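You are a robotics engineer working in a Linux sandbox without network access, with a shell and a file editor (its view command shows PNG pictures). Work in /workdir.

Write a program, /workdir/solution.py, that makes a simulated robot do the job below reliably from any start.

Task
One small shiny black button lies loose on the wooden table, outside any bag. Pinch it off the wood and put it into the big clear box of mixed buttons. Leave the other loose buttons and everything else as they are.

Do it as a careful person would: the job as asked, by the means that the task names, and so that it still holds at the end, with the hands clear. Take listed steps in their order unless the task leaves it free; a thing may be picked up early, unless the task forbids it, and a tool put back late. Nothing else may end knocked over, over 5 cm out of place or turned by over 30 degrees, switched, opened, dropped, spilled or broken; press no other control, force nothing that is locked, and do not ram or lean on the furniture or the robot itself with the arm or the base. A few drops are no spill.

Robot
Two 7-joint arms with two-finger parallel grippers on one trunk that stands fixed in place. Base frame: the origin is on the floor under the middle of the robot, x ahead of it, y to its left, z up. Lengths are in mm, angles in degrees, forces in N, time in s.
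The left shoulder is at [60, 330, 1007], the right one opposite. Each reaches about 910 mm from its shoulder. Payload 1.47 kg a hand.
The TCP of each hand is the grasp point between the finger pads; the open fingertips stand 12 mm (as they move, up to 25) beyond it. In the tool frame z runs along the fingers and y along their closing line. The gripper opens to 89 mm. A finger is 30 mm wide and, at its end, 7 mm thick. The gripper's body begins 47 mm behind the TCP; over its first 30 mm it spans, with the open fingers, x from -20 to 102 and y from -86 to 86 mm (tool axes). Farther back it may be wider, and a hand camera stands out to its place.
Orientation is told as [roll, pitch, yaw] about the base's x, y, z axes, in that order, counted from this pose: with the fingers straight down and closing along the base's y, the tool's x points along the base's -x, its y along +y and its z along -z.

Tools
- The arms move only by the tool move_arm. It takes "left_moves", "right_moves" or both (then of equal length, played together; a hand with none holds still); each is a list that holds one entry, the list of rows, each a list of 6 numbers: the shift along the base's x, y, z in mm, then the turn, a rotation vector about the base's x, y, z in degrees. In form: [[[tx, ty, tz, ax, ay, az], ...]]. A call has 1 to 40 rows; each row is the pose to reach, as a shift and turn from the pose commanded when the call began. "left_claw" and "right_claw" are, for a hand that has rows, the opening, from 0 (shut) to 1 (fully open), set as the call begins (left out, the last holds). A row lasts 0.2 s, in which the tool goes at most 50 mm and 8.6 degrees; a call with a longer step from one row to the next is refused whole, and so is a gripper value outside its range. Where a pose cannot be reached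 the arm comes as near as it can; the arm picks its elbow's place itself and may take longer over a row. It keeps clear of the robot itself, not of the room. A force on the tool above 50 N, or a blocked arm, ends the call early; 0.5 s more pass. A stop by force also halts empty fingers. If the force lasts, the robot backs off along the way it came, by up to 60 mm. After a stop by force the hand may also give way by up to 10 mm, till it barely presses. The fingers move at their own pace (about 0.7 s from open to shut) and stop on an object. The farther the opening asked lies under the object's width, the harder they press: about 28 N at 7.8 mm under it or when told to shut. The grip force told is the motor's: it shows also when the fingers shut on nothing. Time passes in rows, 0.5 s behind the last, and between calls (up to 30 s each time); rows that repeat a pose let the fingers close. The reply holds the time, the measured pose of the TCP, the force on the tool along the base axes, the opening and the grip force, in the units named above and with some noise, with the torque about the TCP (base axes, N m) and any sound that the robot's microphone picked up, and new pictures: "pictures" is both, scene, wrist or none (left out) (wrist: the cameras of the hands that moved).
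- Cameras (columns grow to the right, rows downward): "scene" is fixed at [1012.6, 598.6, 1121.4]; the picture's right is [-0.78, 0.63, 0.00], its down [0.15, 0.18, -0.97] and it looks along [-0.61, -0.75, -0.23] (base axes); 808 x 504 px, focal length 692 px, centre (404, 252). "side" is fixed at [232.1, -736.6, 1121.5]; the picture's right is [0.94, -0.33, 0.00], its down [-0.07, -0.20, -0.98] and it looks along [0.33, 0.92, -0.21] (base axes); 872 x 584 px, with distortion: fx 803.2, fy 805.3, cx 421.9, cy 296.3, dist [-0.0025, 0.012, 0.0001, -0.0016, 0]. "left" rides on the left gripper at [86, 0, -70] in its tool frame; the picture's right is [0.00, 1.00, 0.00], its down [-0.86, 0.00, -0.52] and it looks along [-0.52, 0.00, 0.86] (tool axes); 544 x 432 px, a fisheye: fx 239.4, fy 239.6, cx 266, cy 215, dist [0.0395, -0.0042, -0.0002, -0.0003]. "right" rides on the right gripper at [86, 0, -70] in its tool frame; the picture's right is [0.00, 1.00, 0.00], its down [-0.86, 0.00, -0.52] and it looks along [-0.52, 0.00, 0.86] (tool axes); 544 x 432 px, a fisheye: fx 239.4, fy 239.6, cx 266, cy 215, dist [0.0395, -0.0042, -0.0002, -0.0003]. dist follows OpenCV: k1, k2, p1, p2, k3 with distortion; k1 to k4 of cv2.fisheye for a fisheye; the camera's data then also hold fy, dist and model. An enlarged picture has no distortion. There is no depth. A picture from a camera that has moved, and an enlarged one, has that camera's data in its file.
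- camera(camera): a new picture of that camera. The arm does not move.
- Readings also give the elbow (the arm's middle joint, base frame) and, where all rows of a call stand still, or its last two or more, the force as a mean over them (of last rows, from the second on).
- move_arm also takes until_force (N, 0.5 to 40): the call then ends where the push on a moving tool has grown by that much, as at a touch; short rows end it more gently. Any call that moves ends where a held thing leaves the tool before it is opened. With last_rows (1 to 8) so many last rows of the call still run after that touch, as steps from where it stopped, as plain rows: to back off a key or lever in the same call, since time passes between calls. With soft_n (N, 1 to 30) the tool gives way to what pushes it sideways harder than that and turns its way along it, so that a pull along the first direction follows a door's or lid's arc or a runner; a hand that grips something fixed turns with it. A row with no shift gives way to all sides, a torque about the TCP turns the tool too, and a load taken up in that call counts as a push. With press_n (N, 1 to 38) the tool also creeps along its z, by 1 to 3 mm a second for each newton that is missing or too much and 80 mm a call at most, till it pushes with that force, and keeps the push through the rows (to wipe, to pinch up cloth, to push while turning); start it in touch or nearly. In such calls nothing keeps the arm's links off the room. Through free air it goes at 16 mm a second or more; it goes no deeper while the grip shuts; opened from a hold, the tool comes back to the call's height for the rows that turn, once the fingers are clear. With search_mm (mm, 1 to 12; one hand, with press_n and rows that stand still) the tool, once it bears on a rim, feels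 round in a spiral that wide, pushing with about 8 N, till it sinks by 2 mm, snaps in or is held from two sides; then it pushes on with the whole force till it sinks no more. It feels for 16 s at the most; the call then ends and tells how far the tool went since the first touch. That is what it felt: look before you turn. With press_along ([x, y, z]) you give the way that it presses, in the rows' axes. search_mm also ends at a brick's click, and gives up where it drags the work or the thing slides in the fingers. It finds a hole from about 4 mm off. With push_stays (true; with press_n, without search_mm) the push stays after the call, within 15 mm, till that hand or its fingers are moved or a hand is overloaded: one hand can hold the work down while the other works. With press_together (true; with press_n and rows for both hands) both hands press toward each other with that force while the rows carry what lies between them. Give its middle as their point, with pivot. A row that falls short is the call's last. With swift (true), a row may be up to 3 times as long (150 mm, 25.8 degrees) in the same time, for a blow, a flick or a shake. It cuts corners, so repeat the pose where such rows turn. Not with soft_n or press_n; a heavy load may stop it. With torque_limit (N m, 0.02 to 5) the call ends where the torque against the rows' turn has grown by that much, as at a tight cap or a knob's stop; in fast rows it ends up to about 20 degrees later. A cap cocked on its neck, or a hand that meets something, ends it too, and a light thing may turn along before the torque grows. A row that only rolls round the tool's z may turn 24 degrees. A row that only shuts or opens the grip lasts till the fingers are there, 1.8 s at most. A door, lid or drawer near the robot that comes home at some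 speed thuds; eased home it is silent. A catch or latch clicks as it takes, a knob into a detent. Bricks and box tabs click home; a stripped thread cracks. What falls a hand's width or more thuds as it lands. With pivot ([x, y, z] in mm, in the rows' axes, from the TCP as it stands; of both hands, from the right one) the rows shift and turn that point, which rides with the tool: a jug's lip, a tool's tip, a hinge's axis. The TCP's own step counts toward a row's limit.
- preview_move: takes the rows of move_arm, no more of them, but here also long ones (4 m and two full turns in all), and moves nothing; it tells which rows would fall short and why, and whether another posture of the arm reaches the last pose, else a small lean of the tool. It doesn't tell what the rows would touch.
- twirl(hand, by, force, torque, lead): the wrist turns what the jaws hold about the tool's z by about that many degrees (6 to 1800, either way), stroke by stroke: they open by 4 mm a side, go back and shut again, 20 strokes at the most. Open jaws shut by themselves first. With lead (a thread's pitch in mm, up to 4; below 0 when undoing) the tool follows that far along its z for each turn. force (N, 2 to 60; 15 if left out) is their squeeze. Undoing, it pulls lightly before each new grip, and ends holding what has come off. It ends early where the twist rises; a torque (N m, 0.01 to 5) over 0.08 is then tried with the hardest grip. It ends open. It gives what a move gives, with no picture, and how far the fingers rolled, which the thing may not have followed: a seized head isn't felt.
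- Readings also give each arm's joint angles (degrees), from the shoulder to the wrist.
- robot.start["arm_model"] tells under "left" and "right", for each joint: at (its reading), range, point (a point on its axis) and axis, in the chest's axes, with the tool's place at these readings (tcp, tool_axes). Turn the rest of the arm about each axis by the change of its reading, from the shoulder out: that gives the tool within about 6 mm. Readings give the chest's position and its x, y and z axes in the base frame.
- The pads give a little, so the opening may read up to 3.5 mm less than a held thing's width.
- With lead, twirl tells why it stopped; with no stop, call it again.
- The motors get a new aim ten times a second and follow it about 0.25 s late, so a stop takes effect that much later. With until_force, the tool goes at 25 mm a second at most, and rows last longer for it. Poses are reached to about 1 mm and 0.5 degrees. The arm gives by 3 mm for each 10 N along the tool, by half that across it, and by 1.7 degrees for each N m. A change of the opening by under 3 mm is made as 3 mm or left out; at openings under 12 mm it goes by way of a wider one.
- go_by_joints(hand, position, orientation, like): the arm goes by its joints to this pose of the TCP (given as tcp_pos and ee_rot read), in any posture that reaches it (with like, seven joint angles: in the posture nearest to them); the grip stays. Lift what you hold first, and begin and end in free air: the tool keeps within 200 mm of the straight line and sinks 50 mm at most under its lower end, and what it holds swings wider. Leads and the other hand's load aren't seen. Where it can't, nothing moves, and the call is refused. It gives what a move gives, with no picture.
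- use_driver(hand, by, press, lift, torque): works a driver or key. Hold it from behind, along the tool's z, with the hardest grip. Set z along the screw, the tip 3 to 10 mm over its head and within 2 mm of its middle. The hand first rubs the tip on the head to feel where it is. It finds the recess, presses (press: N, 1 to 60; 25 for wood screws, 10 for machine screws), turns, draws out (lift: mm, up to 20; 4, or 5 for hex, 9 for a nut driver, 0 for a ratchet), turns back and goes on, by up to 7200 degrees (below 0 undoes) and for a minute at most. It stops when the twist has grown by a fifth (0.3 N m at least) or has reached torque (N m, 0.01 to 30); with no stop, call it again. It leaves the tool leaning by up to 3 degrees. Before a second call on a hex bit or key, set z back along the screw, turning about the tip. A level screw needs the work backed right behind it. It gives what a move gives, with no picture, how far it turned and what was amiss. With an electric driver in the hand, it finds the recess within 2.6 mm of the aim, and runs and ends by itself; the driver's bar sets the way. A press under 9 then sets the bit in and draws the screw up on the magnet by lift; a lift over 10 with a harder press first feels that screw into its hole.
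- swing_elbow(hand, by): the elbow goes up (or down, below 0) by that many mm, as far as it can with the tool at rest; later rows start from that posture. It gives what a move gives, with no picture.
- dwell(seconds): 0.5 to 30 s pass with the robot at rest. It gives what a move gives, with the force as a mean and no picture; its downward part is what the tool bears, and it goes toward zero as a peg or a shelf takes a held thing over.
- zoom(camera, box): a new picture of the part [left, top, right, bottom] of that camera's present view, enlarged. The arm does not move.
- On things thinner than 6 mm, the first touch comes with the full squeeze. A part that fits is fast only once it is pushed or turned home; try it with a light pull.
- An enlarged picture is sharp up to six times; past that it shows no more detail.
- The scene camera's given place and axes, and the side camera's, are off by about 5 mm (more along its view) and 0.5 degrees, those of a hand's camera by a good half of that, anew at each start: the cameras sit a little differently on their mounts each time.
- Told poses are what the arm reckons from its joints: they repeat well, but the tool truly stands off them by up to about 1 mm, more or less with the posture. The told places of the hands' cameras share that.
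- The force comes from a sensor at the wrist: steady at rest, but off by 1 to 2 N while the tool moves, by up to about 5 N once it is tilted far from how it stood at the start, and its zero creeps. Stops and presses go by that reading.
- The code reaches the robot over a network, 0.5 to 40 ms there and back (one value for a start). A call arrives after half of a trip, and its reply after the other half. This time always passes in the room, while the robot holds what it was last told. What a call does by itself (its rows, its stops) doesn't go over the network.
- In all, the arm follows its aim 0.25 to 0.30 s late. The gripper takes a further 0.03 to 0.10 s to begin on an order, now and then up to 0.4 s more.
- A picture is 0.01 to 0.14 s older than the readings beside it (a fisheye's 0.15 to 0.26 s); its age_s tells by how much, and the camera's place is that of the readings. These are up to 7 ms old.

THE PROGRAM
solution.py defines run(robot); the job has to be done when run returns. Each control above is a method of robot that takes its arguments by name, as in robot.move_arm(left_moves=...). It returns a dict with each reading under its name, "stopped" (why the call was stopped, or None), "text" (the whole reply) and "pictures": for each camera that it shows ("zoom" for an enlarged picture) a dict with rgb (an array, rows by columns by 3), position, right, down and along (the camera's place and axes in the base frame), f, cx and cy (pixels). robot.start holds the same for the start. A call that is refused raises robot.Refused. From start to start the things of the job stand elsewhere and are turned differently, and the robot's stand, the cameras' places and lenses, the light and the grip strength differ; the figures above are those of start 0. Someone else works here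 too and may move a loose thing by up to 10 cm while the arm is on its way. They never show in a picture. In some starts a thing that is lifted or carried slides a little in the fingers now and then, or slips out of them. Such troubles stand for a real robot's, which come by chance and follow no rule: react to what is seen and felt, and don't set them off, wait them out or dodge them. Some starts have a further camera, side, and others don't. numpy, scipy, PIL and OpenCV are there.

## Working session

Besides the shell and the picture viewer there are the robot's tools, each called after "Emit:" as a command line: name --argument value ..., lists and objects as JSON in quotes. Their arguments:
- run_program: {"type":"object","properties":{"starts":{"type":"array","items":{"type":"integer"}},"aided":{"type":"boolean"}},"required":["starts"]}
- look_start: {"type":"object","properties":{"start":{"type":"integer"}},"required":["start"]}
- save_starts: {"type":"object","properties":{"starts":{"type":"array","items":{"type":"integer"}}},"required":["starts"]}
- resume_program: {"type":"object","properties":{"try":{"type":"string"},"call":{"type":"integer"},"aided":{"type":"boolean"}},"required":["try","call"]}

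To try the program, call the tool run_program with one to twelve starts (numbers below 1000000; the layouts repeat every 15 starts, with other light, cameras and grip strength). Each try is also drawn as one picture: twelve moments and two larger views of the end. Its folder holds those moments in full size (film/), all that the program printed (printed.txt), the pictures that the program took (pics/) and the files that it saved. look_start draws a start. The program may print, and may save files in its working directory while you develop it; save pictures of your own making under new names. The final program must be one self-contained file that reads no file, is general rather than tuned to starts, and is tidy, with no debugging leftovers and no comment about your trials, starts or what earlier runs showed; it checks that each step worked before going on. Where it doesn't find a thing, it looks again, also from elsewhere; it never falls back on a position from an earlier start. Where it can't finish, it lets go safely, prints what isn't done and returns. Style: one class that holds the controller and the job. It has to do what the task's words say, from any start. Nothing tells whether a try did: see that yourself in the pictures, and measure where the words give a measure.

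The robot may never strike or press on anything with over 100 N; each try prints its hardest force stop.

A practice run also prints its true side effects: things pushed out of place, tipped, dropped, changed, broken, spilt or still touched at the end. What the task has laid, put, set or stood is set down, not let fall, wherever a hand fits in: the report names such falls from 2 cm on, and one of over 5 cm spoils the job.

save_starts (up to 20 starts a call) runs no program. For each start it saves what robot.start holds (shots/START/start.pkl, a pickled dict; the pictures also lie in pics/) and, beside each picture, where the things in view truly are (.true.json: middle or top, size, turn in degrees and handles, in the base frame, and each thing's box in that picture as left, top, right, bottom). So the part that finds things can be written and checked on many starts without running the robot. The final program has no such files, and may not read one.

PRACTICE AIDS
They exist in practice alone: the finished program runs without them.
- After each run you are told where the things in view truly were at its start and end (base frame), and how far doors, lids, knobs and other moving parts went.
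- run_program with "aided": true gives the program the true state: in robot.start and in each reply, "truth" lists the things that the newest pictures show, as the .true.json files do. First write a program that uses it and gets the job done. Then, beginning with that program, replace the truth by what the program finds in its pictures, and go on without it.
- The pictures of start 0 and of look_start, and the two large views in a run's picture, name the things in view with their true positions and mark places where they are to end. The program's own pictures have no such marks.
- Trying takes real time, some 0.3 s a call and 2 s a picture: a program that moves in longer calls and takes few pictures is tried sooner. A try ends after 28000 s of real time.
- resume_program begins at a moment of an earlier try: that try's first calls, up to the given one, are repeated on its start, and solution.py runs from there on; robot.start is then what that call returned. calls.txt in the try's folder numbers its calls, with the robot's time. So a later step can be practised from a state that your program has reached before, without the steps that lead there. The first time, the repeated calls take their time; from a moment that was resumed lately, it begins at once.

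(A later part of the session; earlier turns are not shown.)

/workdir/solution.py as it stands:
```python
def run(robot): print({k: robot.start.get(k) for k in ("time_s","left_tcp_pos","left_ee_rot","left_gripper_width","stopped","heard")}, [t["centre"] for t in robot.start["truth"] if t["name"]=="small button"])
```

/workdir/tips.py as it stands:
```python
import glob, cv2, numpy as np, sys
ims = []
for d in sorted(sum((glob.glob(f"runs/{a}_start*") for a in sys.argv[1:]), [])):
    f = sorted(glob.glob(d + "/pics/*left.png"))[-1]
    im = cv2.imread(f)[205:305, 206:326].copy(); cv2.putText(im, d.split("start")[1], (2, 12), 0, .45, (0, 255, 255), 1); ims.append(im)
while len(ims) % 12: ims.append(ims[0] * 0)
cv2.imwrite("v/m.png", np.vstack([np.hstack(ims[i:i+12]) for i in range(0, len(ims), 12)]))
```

```bash
cd /workdir && cp job.py solution.py && wc job.py && cat job.py
```

```text
  824  4858 40513 job.py
"""Pinch the loose black button off the table and set it down in the box of mixed buttons.

The left hand does the job; the right one stands aside and keeps its camera on the box.
Lengths are in mm, angles in degrees and forces in N.
"""
import cv2
import numpy as np
from scipy import ndimage
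from scipy.spatial.transform import Rotation

# The things of the job.
BUTTON_WIDTH, BUTTON_THICKNESS = 12.0, 3.0
BOX_SIZE, BOX_HEIGHT, RIM_WIDTH = np.array([262.0, 178.0]), 78.0, 15.0

# The hand, in tool axes.
TOOL_DOWN = np.diag([-1.0, 1.0, -1.0])
CAMERA_MOUNT = np.array([86.0, 0.0, -70.0])
FULL_OPENING, OPENING = 89.0, 24.0
TIP = 25.3  # how far the fingertips stand beyond the TCP at small openings
FINGER_WIDTH, FINGER_THICKNESS = 30.0, 7.0
TIP_EDGE = 13.1  # x of the fingertips' outline as the hand's camera sees it
# Its parts as (height over the fingertips, least x, most x, half width along y).
HAND_PARTS = [(0, -15, 15, 19), (17, -15, 15, 27), (38, -20, 20, 45), (45, -20, 20, 58),
              (72, -20, 40, 62), (85, -20, 102, 62)]

# The arms.
SHOULDERS = {"left": (60.0, 330.0), "right": (60.0, -330.0)}
UPRIGHT_REACH = 705.0  # how far from its shoulder an arm holds the tool upright
HAND_LENGTH = 220.0  # reach gained for each radian that the tool leans out
WRIST_RANGE = 165.0  # how far the last joint may roll either way
SLANT = 65.0  # how far the hand lies back, camera up, to reach under the box's rim
STAND_OFF = 85.0  # how far behind the button it halts to look
CORNER = 13.0  # how far the button then lies ahead of the TCP, between the fingers' low corners

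# Where the hands look from, as (x, y, yaw); the left hand's places come in stereo pairs.
LOOK_Z = 1040.0
WATCH_POST = (620.0, -350.0, 5.0)
LOOKOUTS = [((650.0, 130.0, 45.0), (530.0, 150.0, 45.0)),
            ((700.0, 330.0, 45.0), (600.0, 390.0, 45.0)),
            ((400.0, 300.0, 90.0), (400.0, 180.0, 90.0)),
            ((620.0, 0.0, 10.0), (500.0, 0.0, 10.0))]
# Postures far from the joints' ends, with the hand upright and with it laid back.
UPRIGHT = [20.0, 0.0, 0.0, 100.0, 0.0, 80.0, -115.0]
LAID_BACK = [20.0, 0.0, 0.0, 130.0, 0.0, -20.0, 0.0]
MAP_CENTRE, MAP_HALF, MAP_STEP = (620.0, 100.0), 480.0, 3.0

WOOD, FILM = 0.28, 0.12  # least warmth of bare wood, and of wood seen through film
BOX_MATCH = 0.45  # least score of a fit that counts as the box
FREE = 0.7  # a button lies free if wood or film makes up this part of the ground around it
CLEARANCE = 10.0  # kept between the moving hand and whatever is under it
CROSSING = BOX_HEIGHT + 7.0  # height of the fingertips as they carry the button over the rim
HOVER = BOX_HEIGHT + 25.0  # fingertips this high pass well over everything on the table
LANDING = (-30.0, 0.0)  # from the box's middle: far from its walls, on the side easier to reach
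HEAP_DIP = 2.0  # how far the fingertips go below the heap's top; deeper, buttons cling to them
SETTLING = 30.0  # seconds that the heap is given to come to rest
WELL_INSIDE = 40.0  # what is let go this far inside the rim lands on the heap
TOUCH = 3.0
ATTEMPTS, MISSES = 20, 8


def turn(yaw):
    cos, sin = np.cos(np.radians(yaw)), np.sin(np.radians(yaw))
    return np.array([[cos, -sin], [sin, cos]])


def tool_plane(yaw):
    """The x and y axes of the upright tool, as columns in the base's x and y."""
    return turn(yaw) @ TOOL_DOWN[:2, :2]


def square_grid(centre, half, step):
    ticks = np.arange(-half, half + step / 2, step)
    return np.dstack(np.meshgrid(centre[0] + ticks, centre[1] + ticks, indexing="ij"))


def at_height(points, z):
    return np.concatenate([points, np.full((*np.shape(points)[:-1], 1), z)], axis=-1)


def lean(places, hand="left"):
    """Rotation vectors (radians) that lean the tool out as far as it takes to reach places."""
    outward = np.asarray(places)[..., :2] - SHOULDERS[hand]
    distance = np.linalg.norm(outward, axis=-1, keepdims=True)
    angle = np.clip((distance - UPRIGHT_REACH) / HAND_LENGTH, 0.0, 0.7)
    return angle * np.cross(at_height(outward / distance, 0.0), [0.0, 0.0, 1.0])


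def tip_drop(place, slant):
    """How far the lower fingertip hangs under the TCP at this place, at the most."""
    angle = np.linalg.norm(lean(place)) + np.radians(slant)
    return TIP * np.cos(angle) + (OPENING / 2 + FINGER_THICKNESS) * np.sin(angle)


def sample(layer, grid, points):
    """The values that a layer over a square grid has at these points."""
    cells = (points - grid[0, 0]) / (grid[1, 0, 0] - grid[0, 0, 0])
    return ndimage.map_coordinates(layer, np.moveaxis(cells, -1, 0), order=0, mode="nearest")


def peak(score):
    return np.unravel_index(np.argmax(score), score.shape)


def blur(image, sigma):
    return cv2.GaussianBlur(image.astype(np.float32), (0, 0), sigma)


def mean_under(image, mask):
    """For each pixel, the image's mean under the mask centred on it."""
    kernel = (mask / mask.sum()).astype(np.float32)
    return cv2.filter2D(image.astype(np.float32), -1, kernel, borderType=cv2.BORDER_CONSTANT)


def morph(mask, operation, diameter):
    size = int(round(diameter)) | 1
    disc = cv2.getStructuringElement(cv2.MORPH_ELLIPSE, (size, size))
    return cv2.morphologyEx(mask.astype(np.uint8), operation, disc) > 0


def warmth(image):
    """Red against blue, whatever the brightness: high on wood, 0 on grey, below 0 on blue."""
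    return (image[..., 0] - image[..., 2]) / (image[..., 0] + image[..., 2] + 12.0)


def woody(image, least=WOOD):
    red, green, blue = np.moveaxis(image, -1, 0)
    hue = (green - blue) / np.maximum(red - blue, 1.0)
    return (warmth(image) > least) & (hue > 0.25) & (hue < 0.85)


def detail(image, fine, coarse):
    grey = np.log(image.mean(axis=-1) + 12.0)
    return blur(grey, fine) - blur(grey, coarse)


def project(picture, points):
    """Pixel columns and rows of base-frame points, and whether they lie in the picture."""
    axes = np.array([picture["right"], picture["down"], picture["along"]])
    x, y, z = np.moveaxis((points - picture["position"]) @ axes.T, -1, 0)
    radius = np.hypot(x, y) + 1e-9
    angle = np.arctan2(radius, z)
    if picture.get("model") == "fisheye":
        reach = angle * np.polyval([*picture["dist"][::-1], 1.0], angle ** 2)
    else:
        reach = radius / np.maximum(z, 1e-3)
    column = picture["cx"] + picture["f"] * reach * x / radius
    row = picture["cy"] + picture.get("fy", picture["f"]) * reach * y / radius
    rows, columns = picture["rgb"].shape[:2]
    inside = (column > 0) & (column < columns - 1) & (row > 0) & (row < rows - 1)
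    return column, row, inside & (angle < np.radians(61.0))


def behind_hand(picture, points):
    """Which points the hand, opened to OPENING, hides from its own camera."""
    x, y, z = np.moveaxis((points - picture["position"]) @ picture["tool"], -1, 0)
    scale = (CAMERA_MOUNT[0] - FINGER_WIDTH / 2) / np.maximum(-x, 1e-6)
    across, depth = np.abs(y * scale), CAMERA_MOUNT[2] + z * scale
    fingers = across < np.interp(depth, [-30, -15, 5, TIP], [62, 34, 29, 22])
    return (depth < -30) | (fingers & (depth < TIP + 5))


def colours_at(picture, points):
    column, row, inside = project(picture, points)
    image = cv2.remap(picture["rgb"], np.float32(column), np.float32(row), cv2.INTER_LINEAR)
    return image.astype(np.float32), inside


def top_view(picture, grid, z):
    """The picture laid onto a level grid at height z, and where it shows that grid."""
    points = at_height(grid, z)
    image, inside = colours_at(picture, points)
    return image, inside & ~behind_hand(picture, points)


def likeness(pair, grid, z):
    """How well two pictures agree at each grid point, if what they show there is at height z."""
    (first, seen_first), (second, seen_second) = (top_view(p, grid, z) for p in pair)
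    a, b = detail(first, 0.7, 4.0), detail(second, 0.7, 4.0)
    spread = np.sqrt((blur(a * a, 3.0) + 1e-4) * (blur(b * b, 3.0) + 1e-4))
    return blur(a * b, 3.0) / spread * (seen_first & seen_second), woody(first) & woody(second)


def table_height(pair, grid):
    """The height at which the wood in two pictures agrees best, or None."""
    levels = np.arange(LOOK_Z - 500.0, LOOK_Z - 150.0, 3.0)
    scores = []
    for z in levels:
        agreement, wood = likeness(pair, grid, z)
        scores.append(agreement[wood].sum() / max(wood.sum(), 2000))
    return levels[np.argmax(scores)] if max(scores) > 0.4 else None


def stereo_heights(pair, grid, table_z, step):
    """How high over the table the things on a grid stand; NaN where the pictures don't tell."""
    heights = np.arange(0.0, BOX_HEIGHT + 8.0, step)
    agreement = np.array([likeness(pair, grid, table_z + height)[0] for height in heights])
    return np.where(agreement.max(axis=0) > 0.6, heights[agreement.argmax(axis=0)], np.nan)


def fit_box(picture, grid, table_z):
    """(score, middle, yaw) of the best bright rim of the box's size around a busy filling."""
    step = grid[1, 0, 0] - grid[0, 0, 0]
    image, seen = top_view(picture, grid, table_z + BOX_HEIGHT)
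    slope = np.gradient(blur(np.log(image[..., 2] + 15.0), 3.0 / step), step)
    hessian = np.array([np.gradient(part, step) for part in slope])
    busy = np.sqrt(blur(detail(image, 1.5 / step, 6.0 / step) ** 2, 6.0 / step)) * seen
    busy = np.minimum(busy / np.percentile(busy[seen], 95), 1.0)
    around = square_grid((0.0, 0.0), 56 * step, step)
    best = (0.0, None, None)
    for yaw in range(-90, 90, 2):
        outward = np.abs(around @ turn(yaw)) - BOX_SIZE / 2
        bends = [np.einsum("i,ijkl,j->kl", axis, hessian, axis) for axis in turn(yaw).T]
        rim = 0.0
        for across, along in ((0, 1), (1, 0)):
            ridge = np.clip((-bends[across] - np.abs(bends[along])) / 0.005, 0.0, 1.0) * seen
            sides = (np.abs(outward[..., across] + 4.0) < 2.0) & (outward[..., along] < -30.0)
            rim = rim + mean_under(ridge, sides) / 2
        score = rim * mean_under(busy, (outward < -25.0).all(axis=-1))
        if score.max() > best[0]:
            best = (score.max(), grid[peak(score)], yaw)
    return best


def black_buttons(picture, centre, half, table_z):
    """Every dark, colourless spot of the button's size that has some wood or film around it."""
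    step = 0.4
    grid = square_grid(centre, half, step)
    image, seen = top_view(picture, grid, table_z + BUTTON_THICKNESS)
    image = blur(image, 1.0)
    red = image[..., 0]
    ground = cv2.morphologyEx(red, cv2.MORPH_CLOSE, np.ones((int(22 / step),) * 2, np.uint8))
    dark = seen & ((red < 0.45 * ground) | ((red < 0.62 * ground) & (warmth(image) < 0.2)))
    dark = morph(morph(dark, cv2.MORPH_CLOSE, 2.0 / step), cv2.MORPH_OPEN, 2.0 / step)
    # The seams between the boards are dark too, but brown.
    colourless = morph(dark & (warmth(image) < 0.3), cv2.MORPH_OPEN, 2.0 / step)
    labels = ndimage.label(dark & morph(colourless, cv2.MORPH_DILATE, 6.0 / step))[0]
    pad, found = int(8 / step), []
    for label, bounds in enumerate(ndimage.find_objects(labels), 1):
        if any(part.start < pad or part.stop > len(grid) - pad for part in bounds):
            continue
        window = tuple(slice(part.start - pad, part.stop + pad) for part in bounds)
        spot, patch = labels[window] == label, image[window]
        outward = ndimage.distance_transform_edt(~spot) * step
        ring = (outward > 2.5) & (outward < 7.0)
        around = np.median(patch[ring], axis=0)
        body = spot & (warmth(patch) < max(0.55 * warmth(around), 0.12))  # without its shadow
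        if not max(16.0 / step ** 2, 0.3 * spot.sum()) < body.sum() < 240.0 / step ** 2:
            continue
        points, colour = grid[window][body], np.median(patch[body], axis=0)
        spread, axes = np.linalg.eigh(np.cov(points.T))
        width, length = 4 * np.sqrt(np.abs(spread))
        free = woody(patch, FILM)[ring].mean()
        if (7.0 < length < 21.0 and free > 0.35 and seen[window][ring].mean() > 0.9
                and warmth(colour) > -0.2 and colour.max() < 0.55 * around.mean()):
            found.append({"place": points.mean(axis=0), "axis": axes[:, 1], "free": free,
                          "on_edge": width < 0.7 * length,
                          "on_wood": woody(patch)[ring].mean() > 0.8})
    return found


def between_jaws(picture, opening, aim):
    """The button's tool x and y near `aim`, and the camera's error that the fingertips show."""
    grid = square_grid((0.0, 0.0), 32.0, 0.25)
    points = picture["tcp"] + at_height(grid, TIP) @ picture["tool"].T
    image = blur(colours_at(picture, points)[0], 1.0)
    # The ground is warmer than the button and the fingers, or, where film covers it, brighter.
    ground = np.maximum(warmth(image), 0.0) + 0.3 * np.log(image[..., 0] + 12.0)
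    x, y = np.moveaxis(grid, -1, 0)
    back, out = TIP_EDGE - x, np.abs(y) - opening / 2
    tips = (back > 0) & (back < 4) & (out > 0) & (out < FINGER_THICKNESS)
    beside = (back > -3) & (back < 4) & (out > -3) & (out < FINGER_THICKNESS + 4) & ~tips
    score = mean_under(ground, beside) - mean_under(ground, tips)
    score *= np.abs(grid).max(axis=-1) < 10.0
    if score.max() < 0.18:
        return None, None
    camera_error = grid[peak(score)]
    flat = np.hypot(x, y) - BUTTON_WIDTH / 2
    on_edge = np.maximum(np.abs(x) - 6.5, np.abs(y) - BUTTON_THICKNESS / 2)
    best, found = 0.18, None
    for outline, parallax in ((flat, 3.0), (on_edge, 8.5)):
        places = grid - camera_error + [parallax, 0.0]
        in_gap = (np.abs(places - aim) < [10.0, opening / 2 - 4.0]).all(axis=-1)
        beside = (outline > 0.5) & (outline < 2.0)
        score = (mean_under(ground, beside) - mean_under(ground, outline < 0.0)) * in_gap
        if score.max() > best:
            best, found = score.max(), places[peak(score)]
    return found, camera_error


def hand_underside(yaw, margin):
    """Points under the hand's parts, from the TCP, and their heights over the fingertips."""
    points = square_grid((0.0, 0.0), 120.0, MAP_STEP).reshape(-1, 2)
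    x, y = (points @ tool_plane(yaw)).T
    heights = np.full(len(points), np.inf)
    for height, least, most, half in reversed(HAND_PARTS):
        heights[(x > least - margin) & (x < most + margin) & (np.abs(y) < half + margin)] = height
    return points[np.isfinite(heights)], heights[np.isfinite(heights)]


def sight_lines():
    """Points on the camera's lines of sight to the fingertips: tool x and y, and height."""
    tips = np.array([[TIP_EDGE + 4.0, side * (OPENING / 2 + 4.0), 0.0] for side in (-1, 0, 1)])
    camera = [*CAMERA_MOUNT[:2], TIP - CAMERA_MOUNT[2]]
    lines = tips + np.linspace(0.2, 1.0, 20)[:, None, None] * (camera - tips)
    return lines[..., :2], lines[..., 2]


class ButtonJob:
    def __init__(self, robot):
        self.robot = robot
        self.state = robot.start
        self.yaw, self.slant = 0.0, 0.0
        self.camera_error = np.zeros(3)  # how far the left camera is off its told place (tool axes)
        self.map = square_grid(MAP_CENTRE, MAP_HALF, MAP_STEP)
< truncated lines 317-528 >
...tures]]
        tones = [blur(image.max(axis=-1) + 2.0 * np.ptp(image, axis=-1), 1.5)[seen].min()
                 for image, seen in views if seen.mean() > 0.8]
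        return len(tones) > 1 and min(tones[1:]) > 1.5 * tones[0]

    def is_loose(self, button):
        """Whether this is surely the loose button, and not one in a bag."""
        moved = np.linalg.norm(button["place"] - self.last_place)
        return button["on_wood"] or (button["free"] > FREE
                                     and (moved < 3 * BUTTON_WIDTH or self.is_new(button)))

    def scan(self, picture):
        """Yield the black buttons in the left camera's view, going through it tile by tile."""
        pitch = 0.6 * (picture["position"][2] - self.table_z)
        ahead = picture["position"][:2] + 0.2 * pitch * turn(self.yaw)[:, 0]
        tiles = square_grid(ahead, pitch, pitch).reshape(-1, 2)
        for centre in sorted(tiles, key=lambda tile: np.linalg.norm(tile - ahead)):
            image, seen = top_view(picture, square_grid(centre, pitch / 2, 3.0), self.table_z)
            if (seen & woody(image)).mean() > 0.02:
                yield from self.buttons_on_table(picture, centre, pitch / 2 + 20.0)

    def sightings(self):
        """Yield the black buttons seen from where the hand is, then from every lookout."""
        yield from self.scan(self.look())
        for lookouts in LOOKOUTS:
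            pair = []
            for lookout in lookouts:
                pair.append(self.look_from(lookout))
                self.map_wood(pair[-1])
                yield from self.scan(pair[-1])
            self.map_relief(pair)

    def search(self):
        """The loose button, else the likeliest one that has come to lie among things; or None."""
        newcomers = []
        for button in self.sightings():
            if self.is_loose(button):
                return button
            if self.is_new(button):
                newcomers.append(button)
        return max(newcomers, key=lambda button: button["free"], default=None)

    # Pinching

    def plan_pinch(self, button):
        """The yaw, and the button's place along the pads, that leave the hand the most room."""
        place, step = button["place"], 0.5
        grid = square_grid(place, 45.0, step)
        image, seen = top_view(button["picture"], grid, self.table_z)
        warm = warmth(blur(image, 1.0))
        distance = np.linalg.norm(grid - place, axis=-1)
        ground = np.median(warm[(distance > 9.0) & (distance < 14.0)])
        foreign = seen & (warm < 0.72 * ground) & (distance > 9.0)
        foreign = morph(foreign, cv2.MORPH_OPEN, 1.5 / step) | (distance > 60.0)
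        crowding = np.clip(1.0 - ndimage.distance_transform_edt(~foreign) * step / 5.0, 0.0, 1.0)
        sweep = square_grid((0.0, 0.0), OPENING / 2 + FINGER_THICKNESS, 1.0).reshape(-1, 2)
        sweep = sweep[np.abs(sweep[:, 0]) <= FINGER_WIDTH / 2]
        obstacles = self.obstacles()
        sight, sight_heights = sight_lines()
        yaws, plans = np.arange(-20, 325, 5), []
        rolls = self.state["left_joint angles"][-1] + yaws - self.yaw
        for yaw in yaws[np.abs(rolls) < WRIST_RANGE]:
            axes = tool_plane(yaw)
            points, heights = hand_underside(yaw, 3.0 + len(self.missed_yaws))
            points, heights = points[heights > 20.0], heights[heights > 20.0]
            # A button that shoots out of the jaws goes along their closing line.
            shot = sample(self.inland, self.map, place + np.outer([-40.0, 40.0], axes[:, 1])).min()
            cost = max(50.0 - shot, 0.0) / 5.0 + abs(yaw - 45.0) / 60.0
            cost += sum(abs(yaw - missed) < 15.0 for missed in self.missed_yaws)
            if button["on_edge"]:
                cost += 200.0 * (button["axis"] @ axes[:, 1]) ** 2
            for offset in range(-11, 12):
                centre = place - offset * axes[:, 0]
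                clash = sample(obstacles, self.map, centre + points) - heights
                crowd = sample(crowding, grid, centre + sweep @ axes.T).sum()
                hidden = sample(obstacles, self.map, centre + sight @ axes.T) > sight_heights
                plans.append((cost + offset ** 2 / 12.0 + crowd / 8.0 + 10.0 * hidden.any()
                              + np.maximum(clash, 0.0).sum() / 20.0, yaw, offset))
        return min(plans)[1:]

    def straddle(self, place, yaw, offset):
        """Stand the open fingers on the table on both sides of the button."""
        axes, aim = tool_plane(yaw), np.array([offset, 0.0])
        self.travel(self.over(place - axes @ aim, HOVER), yaw)
        felt = self.table_z != self.seen_z
        for _ in range(3):
            if not self.feel_down(-20.0) or self.tip_height() > (5.0 if felt else 18.0):
                return False
            tips = self.tcp() - [0.0, 0.0, TIP]
            picture = self.enlarge(self.look(), tips[:2], 30.0, tips[2])
            seen, camera_error = between_jaws(picture, self.opening(), aim)
            if seen is None:
                return False
            error = seen - aim
            if np.abs(error).max() < 2.5:
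                self.camera_error[:2] = camera_error
                self.table_z = min(self.table_z, tips[2]) if felt else tips[2]
                return True
            self.travel([self.tcp() + [0.0, 0.0, 16.0], self.tcp() + [*(axes @ error), 16.0]])
        return False

    def squeeze(self):
        """Shut the fingers while they bear lightly on what is under them."""
        press = {"press_n": TOUCH, "press_along": [0.0, 0.0, -1.0]}
        self.stay(**press)
        self.stay(4, opening=0.0, **press)

    def step_up(self):
        """Stand the fingertips on a larger button that the black one lies on."""
        self.stay(4, opening=OPENING)
        self.move(self.over(self.tcp()[:2], 2 * BUTTON_THICKNESS))
        self.stay(4, opening=BUTTON_WIDTH + 3.0)
        self.feel_down(0.0)

    def pinch(self, button):
        """Look at the button from straight above, then take it between the fingertips."""
        self.last_place = place = button["place"]
        self.rise()
        aside = place - CAMERA_MOUNT[0] * tool_plane(self.yaw)[:, 0]
        self.travel(self.over(aside, HOVER), opening=OPENING)
        buttons = [seen for seen in self.buttons_on_table(self.look(), place, 70.0)
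                   if np.linalg.norm(seen["place"] - place) < 30.0]
        if not buttons:
            return False
        button = max(buttons, key=lambda seen: seen["free"])
        yaw, offset = self.plan_pinch(button)
        if self.straddle(button["place"], yaw, offset):
            self.squeeze()
            if self.opening() > BUTTON_WIDTH + 6.0:
                self.step_up()
                self.squeeze()
            by_faces = button["on_edge"] and abs(self.opening() - BUTTON_THICKNESS) < 1.0
            if self.holding() and (by_faces or self.opening() > BUTTON_WIDTH - 4.0):
                return True
        self.missed_yaws.append(yaw)
        return False

    def is_cramped(self, button):
        """Whether the box leaves an upright hand too little room to pinch the button."""
        return self.outside_box(button["place"]) < (45.0 if len(self.missed_yaws) > 1 else 15.0)

    def open_wood(self, near, outward):
        """A place near this one with bare wood all around and room for the laid-back hand."""
        bare = ndimage.distance_transform_edt(morph(self.wood, cv2.MORPH_CLOSE, 3.0)) * MAP_STEP
        room = ndimage.distance_transform_edt(self.obstacles() < 20.0) * MAP_STEP
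        lane = np.min([sample(room, self.map, self.map + back * outward)
                       for back in range(40, 260, 20)], axis=0)
        way = np.linalg.norm(self.map - near, axis=-1)
        return self.map[peak(np.minimum(bare, 30.0) + np.minimum(lane, 80.0) / 2 - way / 10.0)]

    def pinch_by_corners(self, place, outward):
        """Take the button between the low corners of the laid-back fingers and back off."""
        picture = self.enlarge(self.look(), place, 35.0, self.table_z)
        if picture is None:
            return False
        picture["position"] = picture["position"] - picture["tool"] @ self.camera_error
        buttons = black_buttons(picture, place, 35.0, self.table_z)
        if not buttons:
            return False
        behind = max(buttons, key=lambda seen: seen["free"])["place"] + CORNER * outward
        self.move(self.over(behind, 3.0), step=12.0, until_force=TOUCH)
        self.feel_down(-20.0)
        self.squeeze()
        if not self.holding():
            self.stay(4, opening=OPENING)
        self.move([self.tcp() + [*(back * outward), CLEARANCE] for back in (4.0, 35.0)], step=15.0)
        return self.holding()

    def draw_out(self, place):
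        """Reach under the box's rim with the hand laid back and move the button to open wood."""
        middle, yaw = self.box
        spot = (place - middle) @ turn(yaw)
        side = np.argmax(np.abs(spot) - BOX_SIZE / 2)
        outward = np.sign(spot[side]) * turn(yaw)[:, side]
        stand_off = place + STAND_OFF * outward
        if not self.swing_to(*stand_off, np.degrees(np.arctan2(outward[1], outward[0])), SLANT):
            return
        self.travel(self.over(stand_off, HOVER), opening=OPENING)
        height = STAND_OFF / np.tan(np.radians(SLANT))  # from here it goes in along the fingers
        self.feel_down(height)
        if abs(self.tip_height() - height) < 5.0 and self.pinch_by_corners(place, outward):
            self.last_place = self.open_wood(stand_off, outward)
            self.move(self.over(self.last_place + CORNER * outward, CLEARANCE), step=15.0)
            self.feel_down(-20.0)
        self.let_go()
        self.swing_to(*self.lookouts[1])

    # Carrying

    def route(self, goal):
        """TCP positions of a low way to the goal, round tall things and back from the edge."""
        obstacles = self.obstacles()
        lowest = np.zeros_like(obstacles)
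        points, heights = hand_underside(self.yaw, CLEARANCE)
        for height in np.unique(heights):
            cells = np.rint(points[heights == height] / MAP_STEP).astype(int) + 40
            footprint = np.zeros((81, 81), np.uint8)
            footprint[tuple(cells.T)] = 1
            lowest = np.maximum(lowest, cv2.dilate(obstacles, footprint) - height)
        toll = 1.0 + lowest / 10.0 + np.clip(50.0 - self.inland, 0.0, None) / 15.0
        toll += 20.0 * np.linalg.norm(lean(self.map), axis=-1)
        start = self.tcp()[:2]
        bends = square_grid((start + goal) / 2, 240.0, 15.0).reshape(-1, 1, 2)
        t = np.linspace(0.0, 1.0, 121)[:, None]
        curves = (1 - t) ** 2 * start + 2 * t * (1 - t) * bends + t ** 2 * goal
        steps = np.linalg.norm(np.gradient(curves, axis=1), axis=-1)
        best = np.argmin((sample(toll, self.map, curves) * steps).sum(axis=1))
        curve, way = curves[best], np.cumsum(steps[best])
        needed = np.minimum(sample(lowest, self.map, curve) + CLEARANCE, CROSSING)
        count = min(int(way[-1] / 22.0) + 2, 30)
        stops, stride = np.linspace(way[0], way[-1], count, retstep=True)
        # The arm lags behind its aim, so it starts to climb a whole stride early.
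        return [self.over(curve[np.abs(way - stop).argmin()],
                          needed[(way > stop - stride / 2) & (way < stop + stride)].max())
                for stop in stops]

    def carry(self):
        """Take the button over the rim, as low as is safe all the way; False if it slips out."""
        self.follow_box()
        for _ in range(3):
            self.move(self.route(self.box[0] + LANDING))
            if self.holding():
                self.follow_box()
            if not self.holding():
                return False
            if self.outside_box(self.tcp()[:2]) < -WELL_INSIDE:
                return True
        raise RuntimeError("the hand did not get over the box")

    def set_down(self):
        """Let the button go at the top of the heap; False if it slips out on the way down."""
        self.feel_down(self.heap_top - HEAP_DIP)
        if not self.holding():
            return False
        if self.tip_height() > self.heap_top + 5.0:
            raise RuntimeError("the fingers did not get down to the buttons in the box")
        # Barely open, the fingers cover the button, so it can't hop out as the heap gives way.
        self.stay(opening=BUTTON_WIDTH + 5.0)
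        self.take(self.robot.dwell(seconds=SETTLING / 3))
        return True

    def table_is_clear(self):
        """Draw the hand back, let all come to rest and see that the button has stayed in."""
        self.look_from(self.lookouts[1])
        self.take(self.robot.dwell(seconds=SETTLING))
        return not any(map(self.is_loose, self.scan(self.look()))) and not self.thud

    # The job

    def put_button_in_box(self):
        """True once the button is set down in the box, False if it has slipped out over it."""
        over_box = drawing = False
        for _ in range(ATTEMPTS):
            button = self.search()
            if not button and self.thud:
                raise RuntimeError("it was heard to fall and was not found again")
            if not button and over_box:
                return False
            if not button:
                raise RuntimeError("no loose black button was found on the table")
            self.thud = over_box = False
            drawing = not drawing and self.is_cramped(button)
            if drawing:
                self.draw_out(button["place"])
                continue
            placed = self.pinch(button) and self.carry() and self.set_down()
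            self.last_place = self.tcp()[:2]
            self.let_go()
            inside = -self.outside_box(self.last_place)
            if inside > WELL_INSIDE and self.table_is_clear():
                return placed
            if len(self.missed_yaws) == MISSES:
                raise RuntimeError("it could not be pinched where it lies")
            over_box = inside > -CLEARANCE
        raise RuntimeError("the button would not stay in the fingers")

    def back_out(self):
        """Lay a button that is still held back on the table, and lift the hand clear."""
        if self.holding():
            self.move(self.route(self.last_place))
            self.feel_down(-20.0)
        self.let_go()

    def run(self):
        try:
            self.get_ready()
            self.survey()
            if self.put_button_in_box():
                print("Done: the black button is set down in the box.")
            else:
                print("Not set down: the black button slipped out over the box. It is nowhere "
                      "on the table, so it should lie in the box.")
        except (RuntimeError, self.robot.Refused) as reason:
            print(f"Not done: the black button is not set down in the box, since {reason}.")
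            self.back_out()


def run(robot):
    ButtonJob(robot).run()
```

```bash
cd /workdir && sed -n 308,535p job.py
```

```text
class ButtonJob:
    def __init__(self, robot):
        self.robot = robot
        self.state = robot.start
        self.yaw, self.slant = 0.0, 0.0
        self.camera_error = np.zeros(3)  # how far the left camera is off its told place (tool axes)
        self.map = square_grid(MAP_CENTRE, MAP_HALF, MAP_STEP)
        self.wood = np.zeros(self.map.shape[:2], bool)
        self.relief = np.full(self.map.shape[:2], np.nan)  # heights over the table
        self.inland = None  # distances from the table's edge, below 0 off the table
        self.seen_z = None  # the table's height as the left camera sees it
        self.table_z = None  # the same, until the fingers have felt it
        self.box = None  # its middle and yaw
        self.lookouts = None  # the pair of places from which it was found
        self.first_pictures = []  # how the table looked before anything was touched
        self.heap_top = None  # how high the buttons lie in the box
        self.last_place = np.full(2, np.inf)  # where the button was last seen or held
        self.missed_yaws = []
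        self.thud = False  # whether something was heard to fall since the last pinch began

    # Moving

    def take(self, reply):
        self.state = reply
        self.thud = self.thud or "thud" in (reply.get("heard") or "")

    def tcp(self, hand="left"):
        return np.array(self.state[f"{hand}_tcp_pos"], float)

    def attitude(self, hand="left"):
        return Rotation.from_euler("xyz", self.state[f"{hand}_ee_rot"], degrees=True)

    def opening(self):
        return self.state["left_gripper_width"]

    def holding(self):
        return self.state["left_gripper_force"] > 5.0 and 1.2 < self.opening() < BUTTON_WIDTH + 2.0

    def tip_height(self):
        return self.tcp()[2] - tip_drop(self.tcp(), self.slant) - self.table_z

    def over(self, place, height):
        """The TCP position that puts the fingertips this high over a place on the table."""
        return np.array([*place, self.table_z + height + tip_drop(place, self.slant)])

    def rows(self, points, yaw, hand="left", step=45.0):
        """Rows that take a hand through these TCP positions, fingers down, at this yaw."""
        wanted = Rotation.from_euler("yz", [self.slant, yaw], degrees=True)
        twist = wanted * self.attitude(hand).inv()
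        rows = [np.zeros(6)]
        for point in np.reshape(points, (-1, 3)):
            swing = (Rotation.from_rotvec(lean(point, hand)) * twist).as_rotvec(degrees=True)
            goal = np.array([point - self.tcp(hand), swing]).ravel()
            way, angle = np.linalg.norm((goal - rows[-1]).reshape(2, 3), axis=1)
            rows.extend(np.linspace(rows[-1], goal, int(max(way / step, angle / 8.0)) + 2)[1:])
        return np.array(rows[1:]).tolist()

    def play(self, rows, hand="left", opening=None, **options):
        """Play rows on one hand; returns why the call stopped early, if it did."""
        options[f"{hand}_moves"] = [rows]
        if opening is not None:
            options[f"{hand}_claw"] = opening / FULL_OPENING
        self.take(self.robot.move_arm(**options))
        return self.state["stopped"]

    def move(self, points, yaw=None, step=45.0, **options):
        self.yaw = self.yaw if yaw is None else yaw
        return self.play(self.rows(points, self.yaw, step=step), **options)

    def travel(self, points, yaw=None, **options):
        """A move through free air, in which nothing may stop the hand."""
        while yaw is not None and abs(yaw - self.yaw) > 150.0:
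            self.travel(self.tcp(), (yaw + self.yaw) / 2)
        stopped = self.move(points, yaw, **options)
        if stopped:
            raise RuntimeError(f"the hand was stopped on its way ({stopped})")

    def stay(self, count=1, **options):
        return self.play([[0.0] * 6] * count, **options)

    def rise(self):
        if self.table_z is not None and self.tip_height() < HOVER - 2.0:
            self.move(self.over(self.tcp()[:2], HOVER), step=20.0)

    def feel_down(self, lowest):
        """Go straight down till the fingers touch; False if they meet nothing over `lowest`."""
        step = max(4.0, (self.tip_height() - lowest) / 35.0)
        return bool(self.move(self.over(self.tcp()[:2], lowest), step=step, until_force=TOUCH))

    def let_go(self):
        """Open the fingers a little and draw them straight out."""
        for _ in range(3):
            self.stay(opening=OPENING)
            if self.opening() > BUTTON_WIDTH + 6.0:
                break
        self.rise()

    def swing_to(self, x, y, yaw, slant=0.0):
        """Take the left arm to a place high up in a good posture; False if it has none there."""
        if self.tcp()[2] < LOOK_Z - 20.0:
            self.travel([*self.tcp()[:2], LOOK_Z])
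        try:
            self.take(self.robot.go_by_joints(hand="left", position=[x, y, LOOK_Z],
                                              orientation=[0.0, slant, yaw],
                                              like=LAID_BACK if slant else UPRIGHT))
        except self.robot.Refused:
            self.slant = 0.0
            return False
        self.yaw, self.slant = yaw, slant
        return True

    def get_ready(self):
        post = [*WATCH_POST[:2], LOOK_Z + 60.0]
        if self.play(self.rows(post, WATCH_POST[2], "right"), "right", OPENING):
            raise RuntimeError("the right hand was stopped on its way aside")
        self.swing_to(*LOOKOUTS[0][1])

    # Looking

    def placed(self, picture, hand):
        """The picture, with the pose of the hand that took it."""
        tool = self.attitude(hand).as_matrix() @ TOOL_DOWN
        return {**picture, "tcp": self.tcp(hand), "tool": tool}

    def look(self, hand="left"):
        """A picture from a hand's camera, once the arms have come to rest."""
        self.take(self.robot.dwell(seconds=0.5))
        return self.placed(self.robot.camera(camera=hand)["pictures"][hand], hand)

    def look_from(self, lookout):
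        self.rise()
        self.travel([*lookout[:2], LOOK_Z], lookout[2], opening=OPENING)
        return self.look()

    def enlarge(self, picture, centre, half, z):
        """A sharp picture of a level square in the left camera's view, or None if out of view."""
        column, row, inside = project(picture, at_height(square_grid(centre, half, half / 10), z))
        if inside.mean() < 0.15:
            return None
        box = [int(column[inside].min()), int(row[inside].min()),
               int(column[inside].max()) + 1, int(row[inside].max()) + 1]
        return self.placed(self.robot.zoom(camera="left", box=box)["pictures"]["zoom"], "left")

    def map_wood(self, picture):
        """Add a picture to the maps of the bare wood and of the table's edge."""
        image, seen = top_view(picture, self.map, self.table_z)
        self.wood |= seen & woody(blur(image, 0.7))
        labels = ndimage.label(morph(self.wood, cv2.MORPH_OPEN, 15.0 / MAP_STEP))[0]
        areas = np.bincount(labels.ravel(), weights=labels.ravel() > 0)
        boards = np.argwhere((areas > 0.1 * areas.max())[labels])[:, ::-1].astype(np.int32)
        table = cv2.fillConvexPoly(np.zeros(labels.shape, np.uint8), cv2.convexHull(boards), 1)
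        self.inland = MAP_STEP * (ndimage.distance_transform_edt(table)
                                  - ndimage.distance_transform_edt(1 - table))

    def map_relief(self, pair):
        """Add a stereo pair to the map of how high things stand on the table."""
        self.relief = np.fmin(self.relief, stereo_heights(pair, self.map, self.seen_z, 4.0))

    def measure_heap(self, pair):
        """Find how high the buttons lie in the box; False if the pictures don't tell."""
        grid = square_grid(self.box[0], 84.0, 1.2)
        heights = stereo_heights(pair, grid, self.seen_z, 1.0)[self.outside_box(grid) < -55.0]
        if np.isfinite(heights).mean() < 0.5:
            return False
        self.heap_top = min(np.nanpercentile(heights, 97), BOX_HEIGHT)
        return True

    def survey(self):
        """Map the table, find the box on it and measure how high the buttons lie in it."""
        for self.lookouts in LOOKOUTS:
            pair = [self.look_from(lookout) for lookout in self.lookouts]
            self.table_z = self.seen_z = self.seen_z or table_height(pair, self.map)
            if self.table_z is None:
                continue
            for picture in pair:
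                self.map_wood(picture)
            self.map_relief(pair)
            self.first_pictures += pair
            fits = [fit_box(picture, self.map, self.table_z) for picture in pair]
            score, *self.box = max(fits, key=lambda fit: fit[0])
            if score > BOX_MATCH and self.measure_heap(pair):
                return
        raise RuntimeError("the box of buttons was not found on the table")

    def follow_box(self):
        """Check with the right hand's camera that nobody has moved the box."""
        score, middle, yaw = fit_box(self.look("right"), self.map, self.table_z)
        if score > BOX_MATCH and np.linalg.norm(middle - self.box[0]) > 30.0:
            self.box = [middle, yaw]

    def outside_box(self, points):
        """How far points lie outside the box's rim, seen from above; below 0 inside."""
        middle, yaw = self.box
        return (np.abs((points - middle) @ turn(yaw)) - BOX_SIZE / 2).max(axis=-1)

    def obstacles(self):
        """The map of how high things stand; what could not be measured counts as tall."""
        heights = np.where(self.wood | (self.inland < 2 * MAP_STEP), 0.0, self.relief)
        gap, nearest = ndimage.distance_transform_edt(np.isnan(heights), return_indices=True)
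        heights = np.where(gap * MAP_STEP < 15.0, heights[tuple(nearest)], BOX_HEIGHT)
        heights = ndimage.median_filter(heights, size=5)
        heights[self.outside_box(self.map) < 0.0] = BOX_HEIGHT
        heights[self.outside_box(self.map) < -RIM_WIDTH] = self.heap_top
        return np.minimum(heights, BOX_HEIGHT)

    def buttons_on_table(self, picture, centre, half):
        """The black buttons on the table that an enlarged part of this picture shows."""
        close_up = self.enlarge(picture, centre, half, self.table_z)
        buttons = black_buttons(close_up, centre, half, self.table_z) if close_up else []
        return [{**button, "picture": close_up} for button in buttons
                if self.outside_box(button["place"]) > -10.0
                and sample(self.inland, self.map, button["place"][None])[0]
                > (-5.0 if button["free"] > FREE else 10.0)]

    def is_new(self, button):
        """Whether the first pictures show nothing as black where this button lies now."""
        grid = square_grid(button["place"], 12.0, 1.0)
        views = [top_view(picture, grid, self.seen_z)
                 for picture in [button["picture"], *self.first_pictures]]
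        tones = [blur(image.max(axis=-1) + 2.0 * np.ptp(image, axis=-1), 1.5)[seen].min()
                 for image, seen in views if seen.mean() > 0.8]
        return len(tones) > 1 and min(tones[1:]) > 1.5 * tones[0]

    def is_loose(self, button):
        """Whether this is surely the loose button, and not one in a bag."""
        moved = np.linalg.norm(button["place"] - self.last_place)
        return button["on_wood"] or (button["free"] > FREE
                                     and (moved < 3 * BUTTON_WIDTH or self.is_new(button)))
```

```bash
cd /workdir && ls runs | tail -5 && ls runs/073 && ls runs/073/* | head -40 && cat tips.py && cat devwrap.py
```

```text
073_start255
073_start256
073_start257
073_start258
073_start259ls: cannot access 'runs/073': No such file or directory
```

```bash
cd /workdir && ls runs/073_start250 runs/073_start254; cat runs/073_start250/printed.txt; cat runs/073_start250/calls.txt | tail -80; cat tips.py; cat devwrap.py
```

```text
runs/073_start250:
calls.txt
film
film.png
pics
printed.txt
solution.py

runs/073_start254:
calls.txt
film
film.png
pics
printed.txt
solution.py
Not done: the black button is not set down in the box, since it was heard to fall and was not found again.
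122 129.9 s move_arm
123 131.0 s dwell
124 131.0 s camera
125 131.1 s zoom
126 131.1 s zoom
127 131.2 s zoom
128 131.2 s zoom
129 131.3 s zoom
130 131.4 s zoom
131 133.1 s move_arm
132 134.1 s dwell
133 134.2 s camera
134 134.2 s zoom
135 134.3 s zoom
136 134.4 s zoom
137 134.5 s zoom
138 134.6 s zoom
139 134.7 s zoom
140 135.9 s move_arm
141 136.9 s dwell
142 137.0 s camera
143 137.0 s zoom
144 137.1 s zoom
145 137.2 s zoom
146 137.3 s zoom
147 137.4 s zoom
148 139.7 s move_arm
149 140.7 s dwell
150 140.8 s camera
151 140.8 s zoom
152 140.9 s zoom
153 141.0 s zoom
154 141.1 s zoom
155 141.2 s zoom
156 141.3 s zoom
157 141.4 s zoom
158 141.5 s zoom
159 143.4 s move_arm
160 144.4 s dwell
161 144.5 s camera
162 144.5 s zoom
163 144.6 s zoom
164 144.7 s zoom
165 144.8 s zoom
166 144.9 s zoom
167 145.0 s zoom
168 145.1 s zoom
169 145.2 s zoom
170 147.4 s move_arm
171 148.4 s dwell
172 148.4 s camera
173 148.5 s zoom
174 148.6 s zoom
175 148.7 s zoom
176 148.8 s zoom
177 148.9 s zoom
178 150.8 s move_arm
179 151.9 s dwell
180 151.9 s camera
181 151.9 s zoom
182 152.1 s zoom
183 152.1 s zoom
184 152.2 s zoom
185 155.5 s move_arm
186 156.6 s dwell
187 156.6 s camera
188 156.7 s zoom
189 156.8 s zoom
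190 156.9 s zoom
191 157.0 s zoom
192 157.1 s zoom
193 159.0 s move_arm
194 160.1 s dwell
195 160.1 s camera
196 160.2 s zoom
197 160.2 s zoom
198 160.3 s zoom
199 160.4 s zoom
200 160.5 s zoom
201 161.7 s move_arm
import glob, cv2, numpy as np, sys
ims = []
for d in sorted(sum((glob.glob(f"runs/{a}_start*") for a in sys.argv[1:]), [])):
    f = sorted(glob.glob(d + "/pics/*left.png"))[-1]
    im = cv2.imread(f)[205:305, 206:326].copy(); cv2.putText(im, d.split("start")[1], (2, 12), 0, .45, (0, 255, 255), 1); ims.append(im)
while len(ims) % 12: ims.append(ims[0] * 0)
cv2.imwrite("v/m.png", np.vstack([np.hstack(ims[i:i+12]) for i in range(0, len(ims), 12)]))


# ---- development wrapper ----
import pickle, time as _time, sys as _sys
_run = run
class _Proxy:
    def __init__(s, r):
        s._r = r; s.start = r.start; s.Refused = r.Refused; s.log = [("start", "start", {}, r.start)]; s.f = open("log.txt", "w")
    def __getattr__(s, n):
        def f(**k):
            fr = _sys._getframe(1); names = []
            while fr and fr.f_code.co_name not in ("run", "put_button_in_box"): names.append(fr.f_code.co_name); fr = fr.f_back
            tag = "/".join(x for x in names[::-1] if x not in ("play", "<listcomp>", "move"))
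            o = getattr(s._r, n)(**k)
            s.log.append((tag, n, k, o))
            b = [(t["centre"], t.get("tilt")) for t in o.get("truth", []) or [] if t["name"] == "small button" and t["size"][0] == 12.0][:1]
            rows = len((k.get("left_moves") or [[]])[0])
            print(len(s.log) - 1, tag, n, rows or "", o.get("time_s"), (o.get("stopped") or "")[:75], o.get("left_tcp_pos", ""), o.get("left_ee_rot", [""] * 3)[2], o.get("left_contact_force", ""), o.get("left_gripper_width", ""), o.get("left_gripper_force", ""), o.get("heard") or "", b or "", file=s.f, flush=True)
            return o
        return f
def _trace(cls, name, px):
    g = getattr(cls, name) if cls else globals()[name]
    def w(*a, **k):
        r = g(*a, **k)
        with np.printoptions(precision=1, suppress=True):
            extra = ""
            if name in ("carry", "pinch", "table_is_clear"):
                j = px.job = a[0]; extra = f"h={j.tip_height():.0f} w={j.state['left_gripper_width']} out={j.outside_box(j.tcp()[:2]):.0f}"
                if not r: px.short.append(f"{name}:NO({extra})")
            if name == "buttons_on_table":
                if r: print("   >> seen", [{k: v for k, v in b.items() if k != "picture"} for b in r], file=px.f, flush=True)
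            else: print("   >>", name, np.array(r).round(0).tolist() if name == "route" else r, extra, file=px.f, flush=True)
        return r
    if cls: setattr(cls, name, w)
    else: globals()[name] = w
def run(robot):
    px = _Proxy(robot); px.short = []
    for n in ("measure_heap", "plan_pinch", "route", "buttons_on_table", "carry", "pinch", "table_is_clear"): _trace(ButtonJob, n, px)
    for n in ("between_jaws", "fit_box", "table_height"): _trace(None, n, px)
    try:
        _run(px); j = px.job
        tr = [(t, o["time_s"], [x["centre"] for x in o["truth"] if x["name"] == "small button" and x["size"][0] == 12.0]) for t, n, k, o in px.log if n in ("move_arm", "dwell") and o.get("truth")]
        last = max(i for i, (t, s, c) in enumerate(tr) if "carry" in t or "lower" in t)
        c = np.array([c[0] for t, s, c in tr[last:] if c]); L = (c[:, :2] - j.box[0]) @ turn(j.box[1])
        px.short.append(f"at {L[0][0]:.0f},{L[0][1]:.0f} z {c[0][2]-740:.0f}>{c[-1][2]-740:.0f} d " + ",".join(f"{v:.0f}" for v in np.linalg.norm(np.diff(c, axis=0), axis=1)[:8]) + f" t={tr[-1][1]-tr[last][1]:.1f}")
        j.move([300.0, 620.0, 1150.0], 150.0)
    finally:
        print(" ".join(px.short)[:600])
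        if KEEP:
            for t, n, k, o in px.log:
                for p in o.get("pictures", {}).values(): p["rgb"] = cv2.imencode(".jpg", p["rgb"], [1, 97])[1]
            pickle.dump(px.log, open("log.pkl", "wb"))
KEEP = True
```

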